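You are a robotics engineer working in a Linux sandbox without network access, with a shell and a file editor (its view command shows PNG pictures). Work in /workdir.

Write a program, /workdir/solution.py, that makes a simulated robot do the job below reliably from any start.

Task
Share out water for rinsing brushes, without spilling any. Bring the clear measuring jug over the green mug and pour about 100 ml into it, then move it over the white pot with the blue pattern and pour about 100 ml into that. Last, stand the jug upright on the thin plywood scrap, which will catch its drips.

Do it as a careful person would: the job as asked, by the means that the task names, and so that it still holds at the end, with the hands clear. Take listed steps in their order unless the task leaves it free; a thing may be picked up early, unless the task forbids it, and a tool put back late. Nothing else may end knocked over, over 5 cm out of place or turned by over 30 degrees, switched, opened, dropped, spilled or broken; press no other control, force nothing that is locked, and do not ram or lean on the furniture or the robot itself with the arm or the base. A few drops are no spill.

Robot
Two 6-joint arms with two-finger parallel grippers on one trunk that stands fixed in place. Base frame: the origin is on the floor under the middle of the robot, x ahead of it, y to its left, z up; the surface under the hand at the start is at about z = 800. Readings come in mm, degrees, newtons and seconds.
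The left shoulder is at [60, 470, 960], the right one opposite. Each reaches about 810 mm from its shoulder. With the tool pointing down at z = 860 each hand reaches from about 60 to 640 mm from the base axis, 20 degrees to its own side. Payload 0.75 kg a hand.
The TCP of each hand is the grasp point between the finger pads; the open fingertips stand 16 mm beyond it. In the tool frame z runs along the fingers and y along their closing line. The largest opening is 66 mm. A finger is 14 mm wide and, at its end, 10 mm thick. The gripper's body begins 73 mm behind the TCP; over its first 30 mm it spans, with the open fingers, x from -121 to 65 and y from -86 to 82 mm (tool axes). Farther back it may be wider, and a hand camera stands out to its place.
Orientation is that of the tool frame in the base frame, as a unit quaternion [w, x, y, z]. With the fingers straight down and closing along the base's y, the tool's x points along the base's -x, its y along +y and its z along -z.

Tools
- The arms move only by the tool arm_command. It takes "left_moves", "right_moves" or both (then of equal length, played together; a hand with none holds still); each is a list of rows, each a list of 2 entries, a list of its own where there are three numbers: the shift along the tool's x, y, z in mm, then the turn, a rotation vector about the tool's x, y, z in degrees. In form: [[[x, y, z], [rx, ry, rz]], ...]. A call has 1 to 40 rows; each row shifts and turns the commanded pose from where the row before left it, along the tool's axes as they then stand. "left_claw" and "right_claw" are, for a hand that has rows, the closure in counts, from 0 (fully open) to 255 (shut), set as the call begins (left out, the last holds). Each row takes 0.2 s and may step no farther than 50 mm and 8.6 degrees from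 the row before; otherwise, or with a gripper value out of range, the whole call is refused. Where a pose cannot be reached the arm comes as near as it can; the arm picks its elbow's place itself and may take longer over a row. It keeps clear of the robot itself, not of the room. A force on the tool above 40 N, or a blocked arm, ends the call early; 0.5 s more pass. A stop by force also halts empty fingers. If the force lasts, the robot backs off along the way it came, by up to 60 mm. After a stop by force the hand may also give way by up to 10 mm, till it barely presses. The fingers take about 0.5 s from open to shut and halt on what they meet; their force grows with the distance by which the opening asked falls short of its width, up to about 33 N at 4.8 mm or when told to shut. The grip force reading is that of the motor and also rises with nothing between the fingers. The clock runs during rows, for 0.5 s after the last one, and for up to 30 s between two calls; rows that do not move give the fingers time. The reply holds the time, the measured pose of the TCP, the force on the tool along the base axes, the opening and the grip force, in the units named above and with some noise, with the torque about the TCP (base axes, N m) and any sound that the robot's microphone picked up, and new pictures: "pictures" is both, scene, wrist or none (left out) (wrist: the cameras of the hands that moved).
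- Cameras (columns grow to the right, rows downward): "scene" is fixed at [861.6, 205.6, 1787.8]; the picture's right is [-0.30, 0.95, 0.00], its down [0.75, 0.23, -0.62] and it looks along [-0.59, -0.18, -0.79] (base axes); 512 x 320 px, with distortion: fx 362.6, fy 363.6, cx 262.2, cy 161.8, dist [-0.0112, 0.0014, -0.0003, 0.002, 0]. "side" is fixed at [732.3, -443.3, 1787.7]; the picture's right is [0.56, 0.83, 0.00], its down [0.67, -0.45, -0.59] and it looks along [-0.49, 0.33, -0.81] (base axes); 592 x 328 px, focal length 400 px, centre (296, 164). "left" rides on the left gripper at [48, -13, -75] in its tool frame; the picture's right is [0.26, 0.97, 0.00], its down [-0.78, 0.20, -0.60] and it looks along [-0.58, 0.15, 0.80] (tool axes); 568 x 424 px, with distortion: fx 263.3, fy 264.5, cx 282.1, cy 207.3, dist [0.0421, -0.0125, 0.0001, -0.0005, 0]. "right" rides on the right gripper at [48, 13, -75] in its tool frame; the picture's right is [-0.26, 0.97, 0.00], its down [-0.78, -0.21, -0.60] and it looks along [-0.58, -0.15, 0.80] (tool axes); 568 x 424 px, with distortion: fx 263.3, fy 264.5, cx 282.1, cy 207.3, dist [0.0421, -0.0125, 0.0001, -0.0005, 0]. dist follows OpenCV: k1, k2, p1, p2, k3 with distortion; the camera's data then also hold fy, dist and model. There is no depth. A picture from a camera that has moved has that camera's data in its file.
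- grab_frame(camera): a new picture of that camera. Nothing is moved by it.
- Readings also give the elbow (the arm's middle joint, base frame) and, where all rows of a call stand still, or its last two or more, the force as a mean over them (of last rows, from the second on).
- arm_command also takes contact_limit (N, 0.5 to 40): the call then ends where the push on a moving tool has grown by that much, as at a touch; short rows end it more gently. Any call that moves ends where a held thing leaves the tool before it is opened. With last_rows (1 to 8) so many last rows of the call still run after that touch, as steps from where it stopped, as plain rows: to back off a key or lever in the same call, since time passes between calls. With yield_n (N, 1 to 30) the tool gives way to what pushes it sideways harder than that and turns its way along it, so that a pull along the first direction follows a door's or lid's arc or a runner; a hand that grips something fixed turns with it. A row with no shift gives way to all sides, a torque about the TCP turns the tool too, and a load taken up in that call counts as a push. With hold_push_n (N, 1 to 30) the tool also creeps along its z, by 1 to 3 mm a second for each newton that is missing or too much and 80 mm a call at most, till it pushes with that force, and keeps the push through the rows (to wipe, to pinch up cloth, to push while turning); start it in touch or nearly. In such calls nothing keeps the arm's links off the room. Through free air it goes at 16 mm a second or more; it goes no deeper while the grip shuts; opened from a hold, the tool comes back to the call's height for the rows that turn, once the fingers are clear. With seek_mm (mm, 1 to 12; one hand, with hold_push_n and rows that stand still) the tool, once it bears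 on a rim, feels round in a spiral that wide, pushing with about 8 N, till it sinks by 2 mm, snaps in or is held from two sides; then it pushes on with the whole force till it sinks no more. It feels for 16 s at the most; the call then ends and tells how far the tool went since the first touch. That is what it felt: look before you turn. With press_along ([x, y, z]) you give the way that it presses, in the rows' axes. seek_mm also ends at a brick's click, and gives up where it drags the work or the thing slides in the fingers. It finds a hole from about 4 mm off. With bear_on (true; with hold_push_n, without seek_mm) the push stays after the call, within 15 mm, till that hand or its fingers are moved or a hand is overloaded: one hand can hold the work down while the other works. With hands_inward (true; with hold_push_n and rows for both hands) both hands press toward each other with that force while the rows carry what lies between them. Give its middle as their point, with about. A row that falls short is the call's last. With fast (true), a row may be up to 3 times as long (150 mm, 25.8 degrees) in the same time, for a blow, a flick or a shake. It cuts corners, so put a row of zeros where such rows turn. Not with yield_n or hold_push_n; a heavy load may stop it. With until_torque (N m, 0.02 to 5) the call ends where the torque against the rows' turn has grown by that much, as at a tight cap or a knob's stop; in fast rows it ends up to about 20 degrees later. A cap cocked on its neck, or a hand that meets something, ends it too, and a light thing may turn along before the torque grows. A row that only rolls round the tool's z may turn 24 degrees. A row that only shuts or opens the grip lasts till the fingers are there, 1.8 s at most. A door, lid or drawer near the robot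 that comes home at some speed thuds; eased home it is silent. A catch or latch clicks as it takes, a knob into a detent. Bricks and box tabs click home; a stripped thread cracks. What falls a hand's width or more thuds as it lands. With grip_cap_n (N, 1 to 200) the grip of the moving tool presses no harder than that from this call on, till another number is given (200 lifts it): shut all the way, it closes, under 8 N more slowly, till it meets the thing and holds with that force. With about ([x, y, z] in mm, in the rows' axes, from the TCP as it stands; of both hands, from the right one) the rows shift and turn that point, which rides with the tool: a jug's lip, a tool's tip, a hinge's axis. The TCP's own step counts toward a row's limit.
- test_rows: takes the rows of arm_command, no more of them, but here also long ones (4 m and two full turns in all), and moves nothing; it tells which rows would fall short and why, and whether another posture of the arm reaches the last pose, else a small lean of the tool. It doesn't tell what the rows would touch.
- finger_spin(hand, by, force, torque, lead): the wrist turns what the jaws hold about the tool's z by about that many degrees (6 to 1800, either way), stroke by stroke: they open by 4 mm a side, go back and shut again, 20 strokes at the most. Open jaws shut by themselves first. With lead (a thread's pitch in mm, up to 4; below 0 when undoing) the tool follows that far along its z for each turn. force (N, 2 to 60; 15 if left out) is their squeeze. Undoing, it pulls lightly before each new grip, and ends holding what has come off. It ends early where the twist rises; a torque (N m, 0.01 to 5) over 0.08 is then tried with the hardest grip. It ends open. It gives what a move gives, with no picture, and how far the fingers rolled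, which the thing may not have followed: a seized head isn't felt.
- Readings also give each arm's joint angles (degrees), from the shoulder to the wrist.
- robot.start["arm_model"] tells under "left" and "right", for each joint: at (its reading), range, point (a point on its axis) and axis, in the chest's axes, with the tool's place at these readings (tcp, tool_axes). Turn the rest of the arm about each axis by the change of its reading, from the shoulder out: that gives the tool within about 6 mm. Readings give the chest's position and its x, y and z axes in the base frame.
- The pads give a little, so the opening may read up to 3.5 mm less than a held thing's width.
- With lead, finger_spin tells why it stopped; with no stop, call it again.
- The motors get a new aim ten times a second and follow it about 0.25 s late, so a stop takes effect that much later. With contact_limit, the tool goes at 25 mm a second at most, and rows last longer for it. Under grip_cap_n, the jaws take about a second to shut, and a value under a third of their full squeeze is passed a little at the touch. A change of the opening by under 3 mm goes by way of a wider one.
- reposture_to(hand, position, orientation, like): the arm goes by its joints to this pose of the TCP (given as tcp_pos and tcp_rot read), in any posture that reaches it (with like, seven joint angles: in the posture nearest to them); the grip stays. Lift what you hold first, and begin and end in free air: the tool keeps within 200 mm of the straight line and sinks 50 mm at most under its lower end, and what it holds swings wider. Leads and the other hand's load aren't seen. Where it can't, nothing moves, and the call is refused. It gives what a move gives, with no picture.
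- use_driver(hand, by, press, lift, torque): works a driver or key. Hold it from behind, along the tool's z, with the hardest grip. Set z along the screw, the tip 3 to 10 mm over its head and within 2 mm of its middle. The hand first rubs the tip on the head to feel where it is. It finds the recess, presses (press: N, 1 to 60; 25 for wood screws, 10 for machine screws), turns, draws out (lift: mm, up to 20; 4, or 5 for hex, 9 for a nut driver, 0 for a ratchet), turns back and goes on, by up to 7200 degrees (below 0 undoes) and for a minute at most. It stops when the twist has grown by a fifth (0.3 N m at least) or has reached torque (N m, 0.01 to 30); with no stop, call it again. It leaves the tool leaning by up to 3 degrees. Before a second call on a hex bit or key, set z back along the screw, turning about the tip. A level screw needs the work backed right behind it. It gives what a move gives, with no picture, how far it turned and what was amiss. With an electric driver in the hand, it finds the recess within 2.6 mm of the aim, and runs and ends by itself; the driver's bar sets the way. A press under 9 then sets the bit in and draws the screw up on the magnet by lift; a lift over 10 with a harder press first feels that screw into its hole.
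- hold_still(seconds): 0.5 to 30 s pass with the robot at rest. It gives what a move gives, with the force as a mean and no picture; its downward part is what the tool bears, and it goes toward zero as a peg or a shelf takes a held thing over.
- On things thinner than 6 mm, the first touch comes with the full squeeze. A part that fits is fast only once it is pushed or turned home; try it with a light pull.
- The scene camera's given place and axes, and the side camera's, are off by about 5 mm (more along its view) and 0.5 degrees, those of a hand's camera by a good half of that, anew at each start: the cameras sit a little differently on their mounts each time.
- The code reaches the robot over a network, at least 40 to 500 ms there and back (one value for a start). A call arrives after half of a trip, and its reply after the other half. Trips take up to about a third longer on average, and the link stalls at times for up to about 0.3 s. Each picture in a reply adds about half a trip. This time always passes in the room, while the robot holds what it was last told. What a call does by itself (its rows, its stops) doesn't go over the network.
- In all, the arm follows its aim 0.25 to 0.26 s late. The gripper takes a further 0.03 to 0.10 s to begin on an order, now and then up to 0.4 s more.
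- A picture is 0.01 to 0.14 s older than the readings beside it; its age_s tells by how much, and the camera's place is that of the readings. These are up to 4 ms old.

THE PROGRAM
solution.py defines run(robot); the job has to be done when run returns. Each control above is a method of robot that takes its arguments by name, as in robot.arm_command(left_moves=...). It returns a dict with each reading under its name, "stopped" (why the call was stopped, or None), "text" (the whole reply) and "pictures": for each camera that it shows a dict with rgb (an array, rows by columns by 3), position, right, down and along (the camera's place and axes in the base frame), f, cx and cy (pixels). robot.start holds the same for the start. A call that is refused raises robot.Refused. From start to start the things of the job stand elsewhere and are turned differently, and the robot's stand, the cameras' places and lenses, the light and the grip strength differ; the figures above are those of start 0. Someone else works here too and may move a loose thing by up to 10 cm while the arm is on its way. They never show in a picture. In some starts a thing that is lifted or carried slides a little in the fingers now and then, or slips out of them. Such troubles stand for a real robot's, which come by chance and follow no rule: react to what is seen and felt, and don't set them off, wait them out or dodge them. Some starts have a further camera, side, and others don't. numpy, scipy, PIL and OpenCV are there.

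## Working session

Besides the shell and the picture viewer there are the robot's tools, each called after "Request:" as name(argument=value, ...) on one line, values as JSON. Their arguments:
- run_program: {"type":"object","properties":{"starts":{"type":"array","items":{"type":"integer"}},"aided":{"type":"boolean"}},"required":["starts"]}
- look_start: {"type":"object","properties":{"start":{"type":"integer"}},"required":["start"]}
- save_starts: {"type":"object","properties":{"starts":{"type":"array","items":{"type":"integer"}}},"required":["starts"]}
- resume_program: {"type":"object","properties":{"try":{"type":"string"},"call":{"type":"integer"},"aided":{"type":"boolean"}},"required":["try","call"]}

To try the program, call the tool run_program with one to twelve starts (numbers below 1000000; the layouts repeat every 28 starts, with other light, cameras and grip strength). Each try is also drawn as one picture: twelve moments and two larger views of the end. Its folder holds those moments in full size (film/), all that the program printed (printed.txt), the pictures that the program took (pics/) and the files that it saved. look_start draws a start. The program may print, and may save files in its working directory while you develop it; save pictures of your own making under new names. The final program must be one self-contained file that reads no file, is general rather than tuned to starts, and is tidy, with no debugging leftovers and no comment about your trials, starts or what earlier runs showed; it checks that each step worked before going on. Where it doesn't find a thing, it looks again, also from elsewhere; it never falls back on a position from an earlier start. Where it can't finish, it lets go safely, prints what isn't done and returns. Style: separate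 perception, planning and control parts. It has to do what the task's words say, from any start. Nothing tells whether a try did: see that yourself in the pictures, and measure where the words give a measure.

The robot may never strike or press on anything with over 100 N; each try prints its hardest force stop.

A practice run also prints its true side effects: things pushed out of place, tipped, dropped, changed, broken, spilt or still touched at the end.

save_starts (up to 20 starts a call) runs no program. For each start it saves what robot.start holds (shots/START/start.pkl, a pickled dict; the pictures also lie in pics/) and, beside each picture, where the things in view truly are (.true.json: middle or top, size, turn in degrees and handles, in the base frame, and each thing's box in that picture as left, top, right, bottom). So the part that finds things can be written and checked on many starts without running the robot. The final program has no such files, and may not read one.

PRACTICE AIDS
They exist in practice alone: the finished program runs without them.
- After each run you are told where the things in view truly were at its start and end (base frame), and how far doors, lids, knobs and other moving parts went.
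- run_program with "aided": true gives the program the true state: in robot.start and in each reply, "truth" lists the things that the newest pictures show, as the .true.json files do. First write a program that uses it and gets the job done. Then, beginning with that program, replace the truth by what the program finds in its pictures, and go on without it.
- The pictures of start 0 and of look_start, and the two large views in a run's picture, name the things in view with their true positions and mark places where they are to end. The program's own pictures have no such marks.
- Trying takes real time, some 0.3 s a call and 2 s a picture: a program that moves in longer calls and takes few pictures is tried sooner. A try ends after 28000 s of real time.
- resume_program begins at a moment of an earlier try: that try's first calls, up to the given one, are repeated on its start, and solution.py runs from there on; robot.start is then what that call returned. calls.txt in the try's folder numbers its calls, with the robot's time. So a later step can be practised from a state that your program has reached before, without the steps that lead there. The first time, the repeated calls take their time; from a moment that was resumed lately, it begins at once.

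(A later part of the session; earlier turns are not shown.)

```bash
cd /workdir; cat src/g_planning.py
```

```text
# =============================================================================
# Planning
# =============================================================================

PORTION = 100.0
WRISTS = (-1, 1)
APPROACH = 55.0
CLEAR_HEIGHT = TABLE_Z + JUG_HEIGHT + 20    # a hand above this passes over all the things
STAND_EDGE, STAND_TOP = 170.0, 835.0        # the robot's own base plate
REST = np.array([0.0, -35, 95, 0, 100, 0])
POUR_TILTS, BEARINGS = np.arange(0.0, 81, 8), np.arange(0, 360, 10)
RIMS = {"mug": (MUG_RADIUS, MUG_HEIGHT), "pot": (POT_RADIUS, POT_HEIGHT)}
JUG_POINTS = np.vstack([circle(jug_radius(z), z, around(14) + np.pi / 14) for z in (0, 35, 70, 100, 125, 145)]
                       + [[LIP, (64, 0, 130), (HANDLE_X - 6, 0, 42), (HANDLE_X - 6, 0, 90)]])


@dataclass(eq=False)
class Hold:
    """A way for one arm to hold the jug."""
    hand: str
    wrist: int
    tool: np.ndarray        # pose of the tool in the jug's frame
    opening: float          # of the fingers on the way in
    widths: tuple           # least and most between them when they hold
    lift: float             # height to which the jug is raised before it is carried
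    pours: bool             # firm enough to pour with
    risk: float             # cost, for each newton lifted, of the jug twisting in the fingers
    droop: float = 0.0      # degrees by which the lifted jug will hang forward
    twist: int = 0          # side to which the forearm has to stay twisted, if any

    @property
    def grip(self):
        """Expected pose of the carried jug in the tool frame."""
        pivot = shift(*self.tool[:3, 3])
        return inverse(self.tool) @ pivot @ turn(1, self.droop) @ inverse(pivot)

    def twist_cost(self, q):
        twist = self.twist * q[..., 3] if self.twist else np.abs(q[..., 3])
        return np.where(twist < 0, np.inf, 0.3 * shortfall(-twist, -100, -172))


def handle_holds(hand, wrist, side, pitch):
    """From the side, one finger through the handle. Steep pads bear the jug's leverage best.

    With a steep hand and the wrist bent up, the forearm cannot twist over without tipping the jug.
    """
    tool = shift(HANDLE_X, 0, 79) @ turn(2, side * 90) @ turn(1, 90 + pitch) @ shift(0, 0, 1)
    return [Hold(hand, wrist, tool, opening=30, widths=(7, 13), lift=140, pours=True, risk=(28 - pitch) / 45,
                 droop=3, twist=twist) for twist in ((-1, 1) if wrist < 0 and pitch > 25 else (0,))]


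def rim_hold(hand, angle, slant):
    """Pinches the wall from above. It serves to turn a jug whose handle is out of reach."""
    height = JUG_HEIGHT - 20
    taper = math.degrees(math.atan2(JUG_TOP - JUG_FOOT, JUG_HEIGHT))
    wall = turn(2, angle) @ shift(jug_radius(height) - JUG_WALL / 2, 0, height) @ turn(1, taper)
    tool = wall @ turn(2, -90) @ turn(1, 180 + slant)
    return Hold(hand, 1, tool, opening=34, widths=(1, 9), lift=40, pours=False, risk=0)


HOLDS = [hold for way in itertools.product(HANDS, WRISTS, (-1, 1), (16, 22, 28)) for hold in handle_holds(*way)]
HOLDS += [rim_hold(hand, side * angle, slant) for hand in HANDS for side in (-1, 1)
          for angle, slant in ((55, 0), (125, 0), (90, -28), (90, 28))]


@dataclass
class Leg:
    """One spell of carrying: pick the jug up, pour into `targets`, stand it at `stand`."""
    hold: Hold
    targets: list
    stand: np.ndarray
    place: object           # "plywood", or the x and y of a stand on the table


def jug_balls(poses):
    points = apply(poses, JUG_POINTS)
    return np.concatenate([points, np.ones(points.shape[:-1] + (1,))], -1)


def ball_gap(first, second):
    """Least distance between two sets of balls; `first` may have leading axes."""
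    distance = np.linalg.norm(first[..., :, None, :3] - second[..., None, :, :3], axis=-1)
    return (distance - first[..., :, None, 3] - second[..., None, :, 3]).min((-1, -2))


def solid_gap(balls, solids):
    """Least distance from balls to upright cylinders (x, y, radius, top)."""
    beside = np.hypot(balls[..., None, 0] - solids[:, 0], balls[..., None, 1] - solids[:, 1]) - solids[:, 2]
    above = balls[..., None, 2] - solids[:, 3]
    distance = np.hypot(np.maximum(beside, 0), np.maximum(above, 0)) + np.minimum(np.maximum(beside, above), 0)
    return (distance - balls[..., None, 3]).min((-1, -2))


def joint_line(start, end, step=4.0):
    return np.linspace(start, end, 2 + int(np.abs(end - start).max() / step))


def shortfall(value, ample, least):
    """0 where `value` is ample, rising to 1 at the least allowed, and infinite below."""
    value = np.nan_to_num(value, nan=-999.0)
    return np.where(value < least, np.inf, np.clip((ample - value) / (ample - least), 0, 1) ** 2)


def strain(q):
    """Cost of postures near a joint limit, or so stretched that friction reads as a large force."""
    return shortfall(joint_margin(q), 20, 4) + shortfall(q[..., 2], 70, 29)


def chain_cost(q, least_bend=9):
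    """Cost of a straight move of the tool through the postures along the last but one axis."""
    with np.errstate(invalid="ignore"):
        jump = np.abs(np.diff(q, axis=-2)).max((-1, -2), initial=0)
    return strain(q).max(-1) + shortfall(-jump, -20, -45) + shortfall(np.abs(q[..., 4]).min(-1), 25, least_bend)


def usable_part(path, least_bend=9):
    """The path up to where the arm can no longer follow it, or the wrist gets straighter than `least_bend`."""
    end = len(path)
    while end > 1 and np.isinf(chain_cost(path[:end], least_bend)):
        end -= 1
    return path[:end]


class Planner:
    """Chooses postures and paths from the belief. It moves nothing."""

    def __init__(self, belief):
        self.belief = belief
        self.random = np.random.default_rng(1)

    # --- clearance -----------------------------------------------------------------

    def solids(self, with_jug):
        b = self.belief
        rows = [(*SHOULDER[hand][:2], 85, 930) for hand in HANDS]
        for name in b.anchor:
            if name == "jug" and (b.holder or not with_jug):
                continue
            pose = b.pose(name)
            for x, radius, height in SOLIDS[name]:
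                if name in b.unturned:
                    x, radius = 0, abs(x) + radius
                rows.append((*apply(pose, np.array([[x, 0, 0]]))[0, :2], radius, pose[2, 3] + height))
        return np.array(rows)

    def floor(self, balls):
        """Height to stay above: away from the job's things, tall clutter may stand."""
        things = np.array([self.belief.pose(name)[:2, 3] for name in self.belief.anchor] or [[400, 0]])
        away = np.linalg.norm(balls[..., None, :2] - things, axis=-1).min(-1)
        clutter = np.clip(2 * np.minimum(away - 290, balls[..., 0] - 400), 0, 290)
        return np.where(balls[..., 0] - balls[..., 3] < STAND_EDGE, STAND_TOP, TABLE_Z + 6 + clutter)

    def occupied(self, hand, q):
        """Balls that fill an arm, and the jug if it holds it, at all these postures."""
        b = self.belief
        balls = b.balls(hand, q).reshape(-1, 4)
        if b.holder != hand:
            return balls
        return np.vstack([balls, jug_balls(b.tool(hand, q) @ b.grip()).reshape(-1, 4)[::3] + [0, 0, 0, 14]])

    def gap(self, hand, q, opening, grip=None, at_jug=False, others=()):
        """Clearance of the arm at postures q, and of the jug if held with `grip`.

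        `at_jug` leaves out the standing jug; `others` are further balls to keep clear of.
        Gaps within the arm are known better than those to the room, so they count for more.
        """
        frames = self.belief.frames(hand, q)
        balls = arm_balls(frames, opening)
        motor, forearm = HAND_BALL_COUNT - MOTOR_BALL_COUNT, HAND_BALL_COUNT
        upper_arm = forearm + len(FOREARM_BALLS)
        moving = balls[..., :upper_arm, :]
        gaps = [(moving[..., 2] - moving[..., 3] - self.floor(moving)).min(-1),
                solid_gap(moving, self.solids(grip is None and not at_jug)),
                2 * ball_gap(balls[..., :motor, :], balls[..., upper_arm:, :]),
                3 * (ball_gap(balls[..., FINGER_BALL_COUNT:motor, :], balls[..., forearm:upper_arm - 1, :]) + 18)]
        if grip is not None:
            jug = jug_balls(frames[-1] @ grip)
            gaps += [solid_gap(jug, self.solids(False)), ball_gap(jug[..., ::2, :], balls[..., forearm:, :])]
            balls = np.concatenate([balls, jug[..., ::2, :]], -2)
        if len(others):
            gaps.append(ball_gap(balls, others) - 25)
        return np.nan_to_num(np.min(gaps, 0), nan=-999.0)

    def other_arm(self, hand):
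        return self.occupied(OTHER[hand], self.belief.joints[OTHER[hand]])

    def lowest(self, hand, q):
        balls = self.belief.balls(hand, q)[..., :HAND_BALL_COUNT, :]
        return (balls[..., 2] - balls[..., 3]).min(-1)

    def burden(self, hand, q, grip, portions=0):
        """Cost of postures in which the shoulder can hardly raise the jug, once so many portions are out."""
        torque = shoulder_torque(hand, q, grip, self.belief.weight(portions * PORTION))
        return shortfall(SHOULDER_STRENGTH - torque, 1.2, 0)

    # --- picking up and standing -------------------------------------------------------

    def way_in(self, hold, stands):
        """Postures on the way in to the standing jug."""
        steps = shift(0, 0, np.linspace(-APPROACH, 0, 4))
        return self.belief.solve(hold.hand, stands[..., None, :, :] @ hold.tool @ steps, hold.wrist)

    def way_up(self, hold, stands):
        """Postures on the way up from there with the jug hanging level."""
        steps = shift(0, 0, np.arange(0, hold.lift + 1, 20))
        return self.belief.solve(hold.hand, steps @ stands[..., None, :, :] @ inverse(hold.grip), hold.wrist)

    def rise(self, hold, stand):
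        """The way up from a stand, as far as the wrist stays well bent."""
        way_up = usable_part(self.way_up(hold, stand), 3)
        return way_up[:max(3, len(usable_part(way_up, 14)))]

    def way_down(self, hold, stand, height):
        """Postures that lower the held jug from where it is to this height over a stand."""
        b = self.belief
        heights = np.linspace(b.pose("jug")[2, 3] - stand[2, 3], height, 8)
        return usable_part(b.solve(hold.hand, shift(0, 0, heights) @ stand @ inverse(hold.grip), hold.wrist), 3)

    def stand_cost(self, hold, stands):
        """Cost of picking the jug up from, or standing it at, each stand."""
        way_in, way_up = self.way_in(hold, stands), self.way_up(hold, stands)
        cost = chain_cost(np.concatenate([way_in, way_up[:, :3]], 1))
        ok = np.isfinite(cost)
        if ok.any():
            gap = self.gap(hold.hand, way_in[ok][:, [0, 2, 3]], hold.opening, at_jug=True).min(-1)
            cost[ok] += shortfall(gap, 30, 8) + hold.twist_cost(way_in[ok, -1]) + np.minimum(chain_cost(way_up[ok]), 1)
        return cost + (0 if hold.pours else 1)

    def lift_cost(self, hold, stands, portions):
        """Cost of taking up the jug's weight at each stand, once so many portions are out."""
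        q = self.belief.solve(hold.hand, stands @ hold.tool, hold.wrist)
        return self.burden(hold.hand, q, hold.grip, portions) + hold.risk * self.belief.weight(portions * PORTION)

    # --- pouring -------------------------------------------------------------------------

    def pour_poses(self, target, bearing, tilts):
        """Poses of the jug as it tips toward `bearing`, its lip over the target."""
        radius, height = RIMS[target]
        tilts = np.asarray(tilts, float)
        drop = JUG_HEIGHT * np.cos(np.radians(tilts)) * np.clip((58 - tilts) / 30, 0, 1)
        back = radius * 0.2 + 50 * np.clip((40 - tilts) / 40, 0, 1)
        lip = shift(-back, 0, height + 26 + np.maximum(drop, 0)) @ turn(1, tilts) @ shift(*-LIP)
        place = shift(*self.belief.pose(target)[:2, 3], TABLE_Z)
        return place @ turn(2, np.asarray(bearing)[..., None]) @ lip

    def pour_postures(self, hold, target, bearing, tilts):
        poses = self.pour_poses(target, bearing, tilts)
        return self.belief.solve(hold.hand, poses @ inverse(hold.grip), hold.wrist)

    def pour_costs(self, hold, target, bearings, portions=0):
        """Cost of pouring into the target toward each bearing."""
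        q = self.pour_postures(hold, target, bearings, POUR_TILTS)
        cost = chain_cost(q) + self.burden(hold.hand, q, hold.grip, portions).max(-1) + (0 if hold.pours else np.inf)
        ok = np.isfinite(cost)
        if ok.any():
            gap = self.gap(hold.hand, q[ok], HANDLE_THICKNESS, hold.grip).min(-1)
            cost[ok] += shortfall(gap, 22, 3) + hold.twist_cost(q[ok, 0])
        return cost

    def pour_choices(self, hold, target, portions=0):
        """The best few bearings for pouring into the target, and the postures at each tilt for each."""
        costs = self.pour_costs(hold, target, BEARINGS, portions)
        bearings = BEARINGS[np.argsort(costs)[:min(8, np.isfinite(costs).sum())]]
        return bearings, self.pour_postures(hold, target, bearings, POUR_TILTS)

    # --- the order of legs -----------------------------------------------------------------

    def free_spots(self, known):
        """Places between the things, where the table is known to be flat and free."""
        b = self.belief
        corners = [b.pose(name)[:2, 3] for name in STANDING] + list(known)
        hull = cv2.convexHull(np.array(corners, np.float32))
        grid = [p for p in itertools.product(range(240, 640, 30), range(-400, 300, 45))
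                if cv2.pointPolygonTest(hull, p, False) >= 0]
        spots = np.array(grid + list(known), float)
        on_board = apply(inverse(b.pose("plywood")), np.column_stack([spots, 0 * spots[:, 0]]))
        beside = np.maximum(np.abs(on_board[:, :2]) - np.array(PLYWOOD_SIZE[:2]) / 2, 0)
        return spots[np.linalg.norm(beside, axis=1) > JUG_FOOT + 12]

    def stands_at(self, spots, z):
        """Stands at these spots in every turn, and the cost of how near they are to the things."""
        stands = (shift(spots[:, 0], spots[:, 1], z)[:, None] @ turn(2, np.arange(0, 360, 15))).reshape(-1, 4, 4)
        cost = shortfall(solid_gap(jug_balls(stands), self.solids(False)), 55, 8 if z > TABLE_Z else 20)
        return stands[np.isfinite(cost)], cost[np.isfinite(cost)]

    def final_stands(self):
        board = self.belief.pose("plywood")
        along = np.array([0, -18, 18])
        spots = apply(board, np.stack([along, 0 * along, 0 * along], -1))
        stands, cost = self.stands_at(spots, TABLE_Z + PLYWOOD_SIZE[2])
        return stands, cost + 0.03 * np.linalg.norm(stands[:, :2, 3] - board[:2, 3], axis=1)

    def next_leg(self, targets, known_spots, held, penalty):
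        """First leg of the cheapest way to serve the targets in order and end on the plywood.

        `held` is the Hold that has the jug already, if any. `penalty(hold, step)` is the
        added cost of a step that has failed before.
        """
        leg_cost, stages = 2.0, len(targets) + 1
        holds = HOLDS + ([held] if held else [])
        spots, spot_cost = self.stands_at(self.free_spots(known_spots), TABLE_Z)
        finals, final_cost = self.final_stands()
        at_spot = np.array([self.stand_cost(hold, spots) for hold in holds]) + spot_cost / 2
        if held:
            at_spot[-1] += [penalty(held, tuple(spot[:2, 3])) for spot in spots]
        at_final = np.array([self.stand_cost(hold, finals) + penalty(hold, "plywood") for hold in holds]) + final_cost
        lifts = np.array([[self.lift_cost(hold, spots, stage) for hold in holds] for stage in range(stages)])
        pours = np.array([[self.pour_costs(hold, target, BEARINGS, stage).min() + penalty(hold, target)
                           for stage, target in enumerate(targets)] for hold in holds]).reshape(len(holds), -1)

        from_spot = np.full((stages, len(spots)), np.inf)
        for _ in range(5):
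            ending = at_spot[None] + from_spot[:, None]
            onward = ending.min(-1, initial=np.inf)
            onward[-1] = np.minimum(onward[-1], at_final.min(-1, initial=np.inf))
            carrying = np.array([[pours[:, k:j].sum(1) + onward[j] + (0 if j >= k else np.inf)
                                  for j in range(stages)] for k in range(stages)])
            from_spot = (leg_cost + at_spot[None] + lifts + carrying.min(1)[..., None])[:, :len(HOLDS)].min(1)

        if held:
            first = np.array([np.inf] * len(HOLDS) + [0])
        else:
            here = self.belief.pose("jug")[None]
            first = np.array([(self.stand_cost(hold, here) + self.lift_cost(hold, here, 0))[0] + penalty(hold, "jug")
                              for hold in holds])
        total = carrying[0] + first
        done, way = np.unravel_index(total.argmin(), total.shape)
        if not np.isfinite(total[done, way]):
            return None
        last = done == len(targets) and at_final[way].min(initial=np.inf) <= onward[done, way]
        stand = finals[at_final[way].argmin()] if last else spots[ending[done, way].argmin()]
        return Leg(holds[way], targets[:done], stand, "plywood" if last else tuple(stand[:2, 3]))

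    def refuges(self, hold, known_spots):
        """Every stand that this hold can put the jug on, the easy and near ones first."""
        stands, cost = (np.concatenate(parts) for parts in zip(
            self.final_stands(), self.stands_at(self.free_spots(known_spots), TABLE_Z)))
        away = to_twist(inverse(self.belief.pose("jug")) @ stands) * spread_of(2, 1)
        cost = cost + self.stand_cost(hold, stands) + np.linalg.norm(away, axis=1) / 100
        return [stands[i] for i in np.argsort(cost) if np.isfinite(cost[i])]

    # --- paths -------------------------------------------------------------------------------

    def climb(self, hand, q):
        """Postures straight up from q, until the empty hand is above the things."""
        b = self.belief
        rises = np.arange(20, CLEAR_HEIGHT - self.lowest(hand, q) + 20, 20)
        path = usable_part(np.vstack([q, b.solve(hand, shift(0, 0, rises) @ b.tool(hand, q), np.sign(q[4]))]))
        gap = self.gap(hand, path, b.opening[hand])
        return path[np.logical_and.accumulate(gap >= min(gap[0], 15) - 3)]

    def route(self, hand, goal, tries=60):
        """Pieces of path that take the empty hand to `goal` clear of everything, or None."""
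        b, others = self.belief, self.other_arm(hand)
        up, down = self.climb(hand, b.joints[hand]), self.climb(hand, goal)[::-1]
        start, end = up[-1], down[0]

        def margins(path):
            return np.array([self.gap(hand, path, b.opening[hand], others=others) - 25,
                             self.lowest(hand, path) - CLEAR_HEIGHT])

        def clear(path):
            have = margins(path)
            gone = np.r_[0, np.abs(np.diff(path, axis=0)).max(1).cumsum()]
            need = np.minimum(have[:, :1] + gone / 3, have[:, -1:] + (gone[-1] - gone) / 3) - 4
            return (have >= np.minimum(need, 0)).all()

        def raised(q, amount):
            return q - amount * np.array([0, 1, 0.3, 0, 0, 0])

        detours = [[], [raised((start + end) / 2, 12)], [raised(start, 15), raised(end, 15)],
                   [raised(start, 30), raised(end, 30)], [raised(start, 15), REST, raised(end, 15)]]
        detours += [[raised(q, 15) + self.random.normal(size=6) * [20, 15, 15, 20, 20, 20] for q in (start, end)]
                    for _ in range(tries)]
        for vias in detours:
            if all(np.isfinite(strain(via)) for via in vias):
                points = [start, *vias, end]
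                pieces = [joint_line(a, c) for a, c in zip(points, points[1:])]
                if clear(np.vstack(pieces)):
                    return [piece for piece in [up, *pieces, down] if len(piece) > 1]
        return None

    def carry_route(self, hold, start, goal, clearance, tries=500):
        """Postures that carry the jug upright to `goal` with this clearance, or None.

        Routes rise, swing the wrist round the shoulder in a random bow, and come down.
        The other arm is taken to be at rest.
        """
        b, hand, grip = self.belief, hold.hand, hold.grip
        others, ends = self.occupied(OTHER[hand], REST), np.array([start, goal])
        jugs = b.tool(hand, ends) @ grip
        wrist = inverse(grip) @ shift(0, 0, -HAND_LENGTH)
        x, y, z = (jugs[:, :3, 3] + turn(2, heading(jugs))[:, :3, :3] @ wrist[:3, 3] - SHOULDER[hand]).T
        swing = np.degrees(np.arctan2(y, x))
        first, last = np.column_stack([swing, np.hypot(x, y), z, heading(jugs) - swing])

        def chance(low, high):
            return self.random.uniform(low, high, (tries, 1))

        steps = np.linspace(0, 1, 51)
        gone, risen = np.clip((steps - 0.1) / 0.8, 0, 1), np.minimum(10 * np.minimum(steps, 1 - steps), 1)
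        swing, reach, height, _ = first[:, None] + (last - first)[:, None] * gone
        bow, size = np.sin(np.pi * gone), chance(0, 1)
        swing, reach = swing + bow * size * chance(-25, 25), reach + bow * size * chance(-220, 140)
        height = height + risen * np.maximum(z.min() + chance(0, 190) - height, 0) + bow * size * chance(0, 140)
        spin = wrap(last[3] - first[3])
        spin = np.where(chance(0, 360) < abs(spin), spin - 360 * np.sign(spin), spin)
        yaw = swing + first[3] + spin * gone ** np.exp(size * chance(-0.7, 0.7))
        leaning = to_twist(turn(2, -heading(jugs[0])) @ jugs[0]) * spread_of(1, 0)
        poses = (shift(*SHOULDER[hand]) @ turn(2, swing) @ shift(reach, 0, height) @ turn(2, yaw - swing)
                 @ shift(*-wrist[:3, 3]) @ from_twist(np.clip(1 - 4 * steps, 0, 1)[:, None] * leaning) @ inverse(grip))
        paths = b.solve(hand, poses, np.sign(goal[4]))
        paths[:, 0], paths[:, -1] = ends
        moves = np.abs(np.diff(paths, axis=1)).max(-1)
        burden = np.minimum(self.burden(hand, paths[:, 1:], grip), 5) * (np.diff(paths[..., 1]) < -0.05)
        cost = (shortfall(joint_margin(paths).min(1), 10, 2) + shortfall(paths[..., 2].min(1), 70, 25)
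                + shortfall(np.abs(paths[..., 4]).min(1), 22, 7) + shortfall(-moves.max(1), -15, -30)
                + burden.max(1) + np.nan_to_num(moves.sum(1)) / 300)

        def gap(q):
            return self.gap(hand, q, HANDLE_THICKNESS, grip, others=others)

        need = np.minimum((gap(ends)[:, None] - 4 + 150 * np.array([steps, 1 - steps])).min(0), clearance)
        for index in np.argsort(cost)[:np.isfinite(cost).sum()]:
            if all((gap(paths[index, part]) >= need[part]).all() for part in (np.s_[5::8], np.s_[:])):
                return paths[index]
        return None

    # --- looking ---------------------------------------------------------------------------------

    def stations(self, hold):
        """Postures that show the upright jug to the other hand's camera, the nearest good one first."""
        b, hand = self.belief, hold.hand
        jug, swings = b.pose("jug"), np.arange(-40, 91, 10)
        upright = shift(*jug[:2, 3], max(jug[2, 3], TABLE_Z + POT_HEIGHT + 25)) @ turn(2, heading(jug))
        poses = shift(*SHOULDER[hand]) @ turn(2, MIRROR[hand] * swings) @ shift(*-SHOULDER[hand]) @ upright
        q = b.solve(hand, poses @ inverse(hold.grip), hold.wrist)
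        reach = np.linalg.norm(poses[:, :2, 3] - SHOULDER[OTHER[hand]][:2], axis=1)
        cost = (np.abs(swings) + np.maximum(np.abs(reach - 570) - 70, 0) / 2 + np.maximum(300 - poses[:, 0, 3], 0) / 3
                + 10 * strain(q) + 10 * shortfall(self.gap(hand, q, b.opening[hand], hold.grip), 25, 12)
                + 10 * np.minimum(self.burden(hand, q, hold.grip), 5))
        return q[np.argsort(cost)[:np.isfinite(cost).sum()]]

    def viewpoints(self, picture, point, elevations, distances, others):
        """Clear postures from which a hand's camera sees `point` above the fingers."""
        hand = picture.name
        grid = np.array(list(itertools.product(range(0, 360, 15), elevations, distances, range(0, 360, 30))), float)
        grid += self.random.uniform(-1, 1, grid.shape) * [7, 4, 25, 15]
        cameras = (shift(*point) @ turn(2, grid[:, 0]) @ turn(1, 90 + grid[:, 1]) @ shift(0, 0, -grid[:, 2])
                   @ turn(2, grid[:, 3]) @ turn(0, -13))
        q = np.vstack([self.belief.solve(hand, cameras @ inverse(picture.mount), wrist) for wrist in WRISTS])
        with np.errstate(invalid="ignore"):
            ok = (strain(q) < 0.9) & (np.abs(q[:, 4]) > 14) & (np.abs(q[:, 3]) < 135)
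        ok[ok] = self.lowest(hand, q[ok]) > CLEAR_HEIGHT
        nearness = np.tile(grid[:, 2], 2)[ok] * self.random.uniform(1, 2, ok.sum())
        clear = (posture for posture in q[ok][np.argsort(nearness)]
                 if self.gap(hand, posture, FULL_OPENING, others=others) > 30)
        return np.array(list(itertools.islice(clear, 60))).reshape(-1, 6)

    def views(self, picture, names, goal, work=None, level=None):
        """New postures for a hand's camera to see the things, the most telling about `goal` first.

        `work` are postures of the other arm to keep clear of; it is to be seen in the last of them.
        Given a `level`, the water's surface at that height in the jug is to be seen as well.
        """
        b, hand, other = self.belief, picture.name, OTHER[picture.name]
        now = b.joints[other]
        work = np.vstack([now] if work is None else [now, work])
        others = self.occupied(other, work)
        b.joints[other] = work[-1]
        point = np.mean([apply(b.pose(name), MIDDLES[name][None])[0] for name in names], 0)
        if level:
            point, elevations, distances = point - 20 * UP, (16, 27, 38, 48), (255, 290, 330)
        else:
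            elevations = (72, 84) if names[0] in b.unturned else (28, 42, 58, 75)
            distances = (260, 320, 400, 490)
        postures = self.viewpoints(picture, point, elevations, distances, others)
        postures = postures[np.abs(postures - b.joints[hand]).max(1, initial=0) > 15]
        doubts = self.doubts_left(picture, postures, names, goal, level)
        b.joints[other] = now
        return postures[np.argsort(doubts)]

    def doubts_left(self, picture, postures, names, goal, level):
        """For each posture, how much doubt about `goal` a picture from there would leave."""
        b = self.belief
        slope = b.slope(goal)[1] * spread_of(0.7, 1)[:, None]
        saved, doubts = b.snapshot(), []
        blockers = {name: b.blockers(picture, name) for name in names}
        for q in postures:
            b.forget("shake", np.diag(b.PRIORS["shake"] ** 2))
            doubt = np.abs(q - b.joints[picture.name]).max() / 600
            for name in names:
                pose, relation = b.relation(picture, name, q)
                view = b.view(picture, name, pose, b.pose(name), blockers[name], foreseen=True)
                motion = picture.edge_motion(view.edges, pose, view.normal)
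                b.correct(relation, np.zeros(6), motion.T @ (view.contrast[:, None] ** 2 * motion))
                doubt += 2 * max(0.0, 1 - view.contrast.sum() / (130 if name == "jug" else 90))
                if level:
                    view = b.view(picture, name, pose, b.pose(name), blockers[name], water_edges(level, UP), True)
                    rise = picture.edge_motion(view.edges, pose, view.normal)[:, 5] * view.contrast
                    doubt += 8 / (np.linalg.norm(rise) + 0.1)
            doubts.append(doubt + math.sqrt(np.trace(slope @ b.cov @ slope.T)))
            b.restore(saved)
        return doubts
```

```bash
cd /workdir; ls runs/041_start121; sed -n 100,152p runs/041_start121/calls.txt | cut -c1-220; cat dev/sc.py
```

```text
calls.pkl
calls.txt
film
film.png
pics
printed.txt
shots.pkl
solution.py
trace.txt
100 224.1 s arm_command
101 225.7 s hold_still
102 226.5 s arm_command
103 232.8 s arm_command
104 240.3 s arm_command
105 246.7 s arm_command
106 247.5 s arm_command
107 247.7 s grab_frame
108 247.8 s grab_frame
109 250.8 s arm_command
110 251.6 s arm_command
111 251.8 s grab_frame
112 252.0 s grab_frame
113 254.7 s arm_command
114 256.0 s arm_command
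115 258.0 s arm_command
116 259.8 s arm_command
117 262.4 s arm_command
118 267.8 s arm_command
119 269.4 s arm_command
120 270.2 s reposture_to
121 272.0 s arm_command
122 272.8 s reposture_to
123 274.8 s arm_command
124 275.6 s reposture_to
125 277.5 s arm_command
126 278.3 s reposture_to
127 280.3 s arm_command
128 281.1 s reposture_to
129 283.1 s arm_command
130 283.9 s reposture_to
131 285.7 s arm_command
132 286.5 s reposture_to
133 288.5 s arm_command
134 289.4 s reposture_to
135 291.4 s arm_command
136 292.2 s reposture_to
137 294.3 s arm_command
138 295.1 s reposture_to
139 296.5 s arm_command
140 297.4 s reposture_to
141 304.8 s arm_command
142 309.7 s arm_command
143 310.5 s arm_command
144 310.7 s grab_frame
145 310.9 s grab_frame
146 315.0 s arm_command
147 317.8 s arm_command
148 319.6 s arm_command
149 321.4 s arm_command
150 324.7 s arm_command
151 327.1 s arm_command
152 332.5 s arm_command
import pickle,sys,numpy as np
np.set_printoptions(suppress=True,linewidth=200,precision=1)
C=pickle.load(open(f'/workdir/runs/{sys.argv[1]}/calls.pkl','rb')); H=sys.argv[4] if len(sys.argv)>4 else 'right'
for i in range(int(sys.argv[2]),min(len(C),int(sys.argv[3]))):
    n,kw,r=C[i]
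    rows=kw.get(H+'_moves',[]); m=np.array([[np.linalg.norm(a),np.linalg.norm(b)] for a,b in rows]).reshape(-1,2)
    print(i,n,{k:v for k,v in kw.items() if 'moves' not in k and k not in('position','orientation','like')},len(rows),m.max(0,initial=0),r.get('t'),np.delete(r.get(H+'_joint angles',[0]*7),2),r.get(H+'_tcp_pos'),r.get(H+'_contact_force'),r.get(H+'_grip_width'),r.get('stopped') or '',r.get('refused',''))
```

```bash
cd /workdir/dev; python sc.py 041_start121 100 153 | cut -c1-260
```

```text
100 arm_command {} 6 [1.  0.4] 224.1 [  24.8  -30.5  146.2   85.5   30.3 -101.4] [309.4, -243.9, 1036.7] [-0.2, -4.5, 1.6] 9.3  
101 hold_still {'seconds': 1.0} 0 [0. 0.] 225.7 [  24.8  -30.5  146.3   85.5   30.3 -101.4] [309.2, -244.0, 1036.3] [0.0, -4.0, 1.9] 9.3  
102 arm_command {'pictures': 'wrist'} 0 [0. 0.] 226.5 [  24.8  -30.5  146.3   85.5   30.3 -101.4] [309.4, -244.1, 1036.1] [-0.8, -3.7, 3.3] 9.4  
103 arm_command {} 0 [0. 0.] 232.8 [  24.9  -30.4  146.4   85.5   30.2 -101.4] [309.0, -244.0, 1035.2] [-0.8, -2.9, 0.3] 9.4  
104 arm_command {} 34 [20.9  1.7] 240.3 [ 65.3  55.6  30.   36.   39.8 -42.2] [300.8, 235.0, 1012.5] [-14.7, -28.9, -5.2] 9.4  
105 arm_command {} 0 [0. 0.] 246.7 [ 65.4  55.7  29.8  36.   39.9 -42.2] [300.5, 235.4, 1012.2] [-8.0, -17.9, -3.1] 9.4  
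106 arm_command {'pictures': 'wrist'} 0 [0. 0.] 247.5 [ 65.4  55.7  29.8  36.   39.9 -42.2] [300.4, 235.5, 1012.1] [-8.1, -17.6, -3.4] 9.4  
107 grab_frame {'camera': 'scene'} 0 [0. 0.] None [0 0 0 0 0 0] None None None  
108 grab_frame {'camera': 'side'} 0 [0. 0.] None [0 0 0 0 0 0] None None None  
109 arm_command {} 8 [3.4 0.3] 250.8 [ 65.4  57.3  25.7  34.   42.8 -40. ] [300.4, 235.7, 1014.9] [-17.4, -31.6, -5.5] 9.4  
110 arm_command {'pictures': 'wrist'} 0 [0. 0.] 251.6 [ 65.3  57.3  25.7  34.   42.8 -40. ] [300.5, 235.7, 1015.0] [-16.8, -29.5, -5.9] 9.4  
111 grab_frame {'camera': 'scene'} 0 [0. 0.] None [0 0 0 0 0 0] None None None  
112 grab_frame {'camera': 'side'} 0 [0. 0.] None [0 0 0 0 0 0] None None None  
113 arm_command {} 7 [3.1 0.3] 254.7 [ 65.3  57.3  25.5  33.8  42.9 -39.8] [301.0, 235.4, 1015.3] [-6.9, -14.2, -2.9] 9.4  
114 arm_command {} 3 [7.8 0.8] 256.0 [ 65.   57.1  26.7  33.9  41.6 -40. ] [306.2, 234.7, 1011.6] [8.7, 15.2, 2.6] 9.4  
115 arm_command {} 7 [2.5 0.3] 258.0 [ 65.   57.   28.1  34.4  40.9 -40.6] [306.7, 234.5, 1005.0] [10.8, 20.9, -0.6] 9.4  
116 arm_command {} 6 [2.6 0.4] 259.8 [ 65.   57.   28.2  34.6  41.  -40.4] [306.4, 234.2, 1003.3] [-7.2, -11.6, -4.7] 9.4  
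117 arm_command {} 0 [0. 0.] 262.4 [ 65.   57.1  28.1  34.6  41.  -40.3] [306.7, 234.1, 1003.6] [-5.9, -11.0, -4.8] 9.4  
118 arm_command {} 0 [0. 0.] 267.8 [ 64.9  57.1  28.   34.6  41.1 -40.3] [307.0, 234.0, 1004.1] [-4.2, -6.2, -4.0] 9.4  
119 arm_command {} 35 [17.6  4.2] 269.4 [ 64.9  56.6  33.2  30.6  37.9 -34.2] [317.7, 227.9, 971.5] [-12.3, -25.4, -6.4] 9.4 stopped in row 5 (right hand): the force on the tool passed its limit at 40 N (the readings are from after the stop); the commanded pos
120 reposture_to {'hand': 'right'} 0 [0. 0.] 270.2 [ 64.9  56.5  33.3  30.7  38.  -34. ] [317.2, 227.6, 971.6] [8.3, 17.5, 0.2] 9.4  
121 arm_command {} 32 [21.9  2.3] 272.0 [ 64.9  56.4  36.8  31.9  36.2 -34.6] [316.7, 224.6, 951.5] [-14.2, -25.9, -4.7] 9.4 stopped in row 3 (right hand): the force on the tool passed its limit at 40 N (the readings are from after the stop); the commanded pos
122 reposture_to {'hand': 'right'} 0 [0. 0.] 272.8 [ 64.9  56.3  36.8  32.1  36.2 -34.5] [316.1, 224.6, 952.1] [5.0, 10.9, -0.4] 9.4  
123 arm_command {} 33 [19.9  3.9] 274.8 [ 65.2  56.2  37.3  30.6  36.8 -32.4] [313.5, 223.1, 946.2] [-4.6, -7.3, -1.2] 9.4 stopped in row 4 (right hand): the force on the tool passed its limit at 40 N (the readings are from after the stop); the commanded pose 
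124 reposture_to {'hand': 'right'} 0 [0. 0.] 275.6 [ 65.2  56.3  37.3  30.2  37.4 -31.5] [312.9, 221.5, 944.2] [-11.3, -22.5, -6.1] 9.4  
125 arm_command {} 27 [20.1  2.5] 277.5 [ 65.4  56.1  39.   29.7  37.5 -30.4] [308.3, 218.3, 931.6] [-12.8, -24.4, -4.7] 9.4 stopped in row 4 (right hand): the force on the tool passed its limit at 40 N (the readings are from after the stop); the commanded pos
126 reposture_to {'hand': 'right'} 0 [0. 0.] 278.3 [ 65.4  56.1  39.   30.   37.6 -30.3] [308.4, 218.1, 932.0] [0.4, 3.5, -1.6] 9.4  
127 arm_command {} 33 [20.5  3.9] 280.3 [ 65.6  56.   39.8  28.7  38.2 -28.4] [305.3, 215.6, 924.9] [-4.0, -7.2, -2.2] 9.4 stopped in row 4 (right hand): the force on the tool passed its limit at 40 N (the readings are from after the stop); the commanded pose 
128 reposture_to {'hand': 'right'} 0 [0. 0.] 281.1 [ 65.6  56.   39.8  28.6  38.4 -28. ] [305.1, 215.3, 924.5] [-0.8, -2.4, -4.7] 9.4  
129 arm_command {} 31 [25.3  1.8] 283.1 [ 65.9  55.9  40.5  26.9  39.5 -25.8] [301.5, 211.2, 915.5] [-4.8, -9.2, -1.6] 9.4 stopped in row 4 (right hand): the force on the tool passed its limit at 40 N (the readings are from after the stop); the commanded pose 
130 reposture_to {'hand': 'right'} 0 [0. 0.] 283.9 [ 65.9  55.9  40.6  27.   39.5 -25.5] [301.6, 211.1, 915.5] [3.3, 6.9, -2.1] 9.4  
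131 arm_command {} 26 [22.6  3.3] 285.7 [ 66.2  55.   43.   26.5  38.5 -25. ] [297.8, 207.8, 909.0] [-15.5, -30.2, -2.3] 9.4 stopped in row 3 (right hand): the force on the tool passed its limit at 40 N (the readings are from after the stop); the commanded pos
132 reposture_to {'hand': 'right'} 0 [0. 0.] 286.5 [ 66.2  55.   43.   26.5  38.7 -24.9] [297.5, 207.6, 909.2] [-1.6, -3.6, -2.6] 9.4  
133 arm_command {} 33 [25.8  2. ] 288.5 [ 66.4  54.1  44.2  25.6  39.2 -23.9] [294.8, 203.8, 909.1] [-5.9, -11.9, -0.5] 9.3 stopped in row 4 (right hand): the force on the tool passed its limit at 40 N (the readings are from after the stop); the commanded pose
134 reposture_to {'hand': 'right'} 0 [0. 0.] 289.4 [ 66.4  54.1  44.3  25.6  39.2 -23.8] [294.8, 203.8, 909.0] [-0.4, -1.5, -3.0] 9.3  
135 arm_command {} 32 [21.2  3.3] 291.4 [ 67.   51.7  48.7  25.1  37.1 -23.8] [288.5, 198.2, 908.8] [-13.1, -26.4, -3.3] 9.3 stopped in row 4 (right hand): the force on the tool passed its limit at 40 N (the readings are from after the stop); the commanded pos
136 reposture_to {'hand': 'right'} 0 [0. 0.] 292.2 [ 66.9  51.7  48.7  25.1  37.1 -23.4] [289.0, 197.9, 908.7] [1.2, 3.9, -2.6] 9.3  
137 arm_command {} 28 [20.6  2.8] 294.3 [ 67.4  49.4  51.3  23.5  36.5 -21.4] [284.4, 193.5, 917.5] [-14.6, -28.8, -3.4] 9.3 stopped in row 5 (right hand): the force on the tool passed its limit at 40 N (the readings are from after the stop); the commanded pos
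138 reposture_to {'hand': 'right'} 0 [0. 0.] 295.1 [ 67.4  49.4  51.4  23.5  36.8 -20.9] [283.9, 192.9, 916.3] [2.3, 4.7, -0.4] 9.3  
139 arm_command {} 31 [20.7  3.3] 296.5 [ 67.9  48.5  53.6  22.2  36.2 -19.5] [278.7, 188.3, 910.4] [-11.2, -24.0, -3.3] 9.3 stopped in row 4 (right hand): the force on the tool passed its limit at 40 N (the readings are from after the stop); the commanded pos
140 reposture_to {'hand': 'right'} 0 [0. 0.] 297.4 [ 67.9  48.5  53.6  22.1  36.3 -19.1] [278.6, 188.0, 910.3] [-2.0, -2.7, -2.8] 9.3  
141 arm_command {} 34 [24.8  3.1] 304.8 [  28.7    6.   113.1   70.1   78.2 -119.9] [283.9, -137.6, 1028.3] [14.2, 10.0, -6.2] 9.4  
142 arm_command {} 21 [11.7  1.2] 309.7 [  28.7   19.5  119.9   77.2   70.6 -141.3] [290.1, -134.5, 917.7] [2.7, 1.2, 5.0] 9.4  
143 arm_command {'pictures': 'wrist'} 0 [0. 0.] 310.5 [  28.7   19.5  120.    77.3   70.6 -141.3] [290.0, -134.6, 917.5] [1.9, 1.2, 3.8] 9.4  
144 grab_frame {'camera': 'scene'} 0 [0. 0.] None [0 0 0 0 0 0] None None None  
145 grab_frame {'camera': 'side'} 0 [0. 0.] None [0 0 0 0 0 0] None None None  
146 arm_command {} 14 [11.3  1.4] 315.0 [  29.1   20.4  121.7   79.2   67.9 -143.4] [288.7, -134.5, 902.7] [-0.1, -1.0, 3.4] 9.4  
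147 arm_command {} 11 [2.  0.2] 317.8 [  29.1   22.   121.8   80.2   67.7 -146. ] [289.5, -133.6, 894.3] [-1.6, -3.7, 7.4] 9.4  
148 arm_command {} 6 [0. 0.] 319.6 [  29.2   22.   121.8   80.3   67.7 -146.1] [289.4, -133.5, 894.2] [-2.2, -4.4, 7.5] 9.3  
149 arm_command {'right_claw': 139} 5 [0. 0.] 321.4 [  29.2   22.1  122.    80.6   67.3 -146.8] [290.0, -133.5, 892.4] [2.2, 0.3, 4.5] 30.3  
150 arm_command {} 13 [9.6 0.9] 324.7 [  20.9   17.9  121.9   72.9   73.8 -143.7] [308.0, -178.7, 918.9] [-0.9, 1.9, -10.0] 30.3  
151 arm_command {} 9 [25.6  0.5] 327.1 [  20.5    4.6  116.5   68.4   81.4 -127.2] [303.3, -182.8, 1021.6] [-0.2, 2.2, -10.3] 30.3  
152 arm_command {} 24 [19.8  7.2] 332.5 [ -1.  -35.6  95.1   0.6 100.1  -1. ] [261.8, -471.3, 1203.4] [2.7, 1.9, -8.5] 30.3  
```

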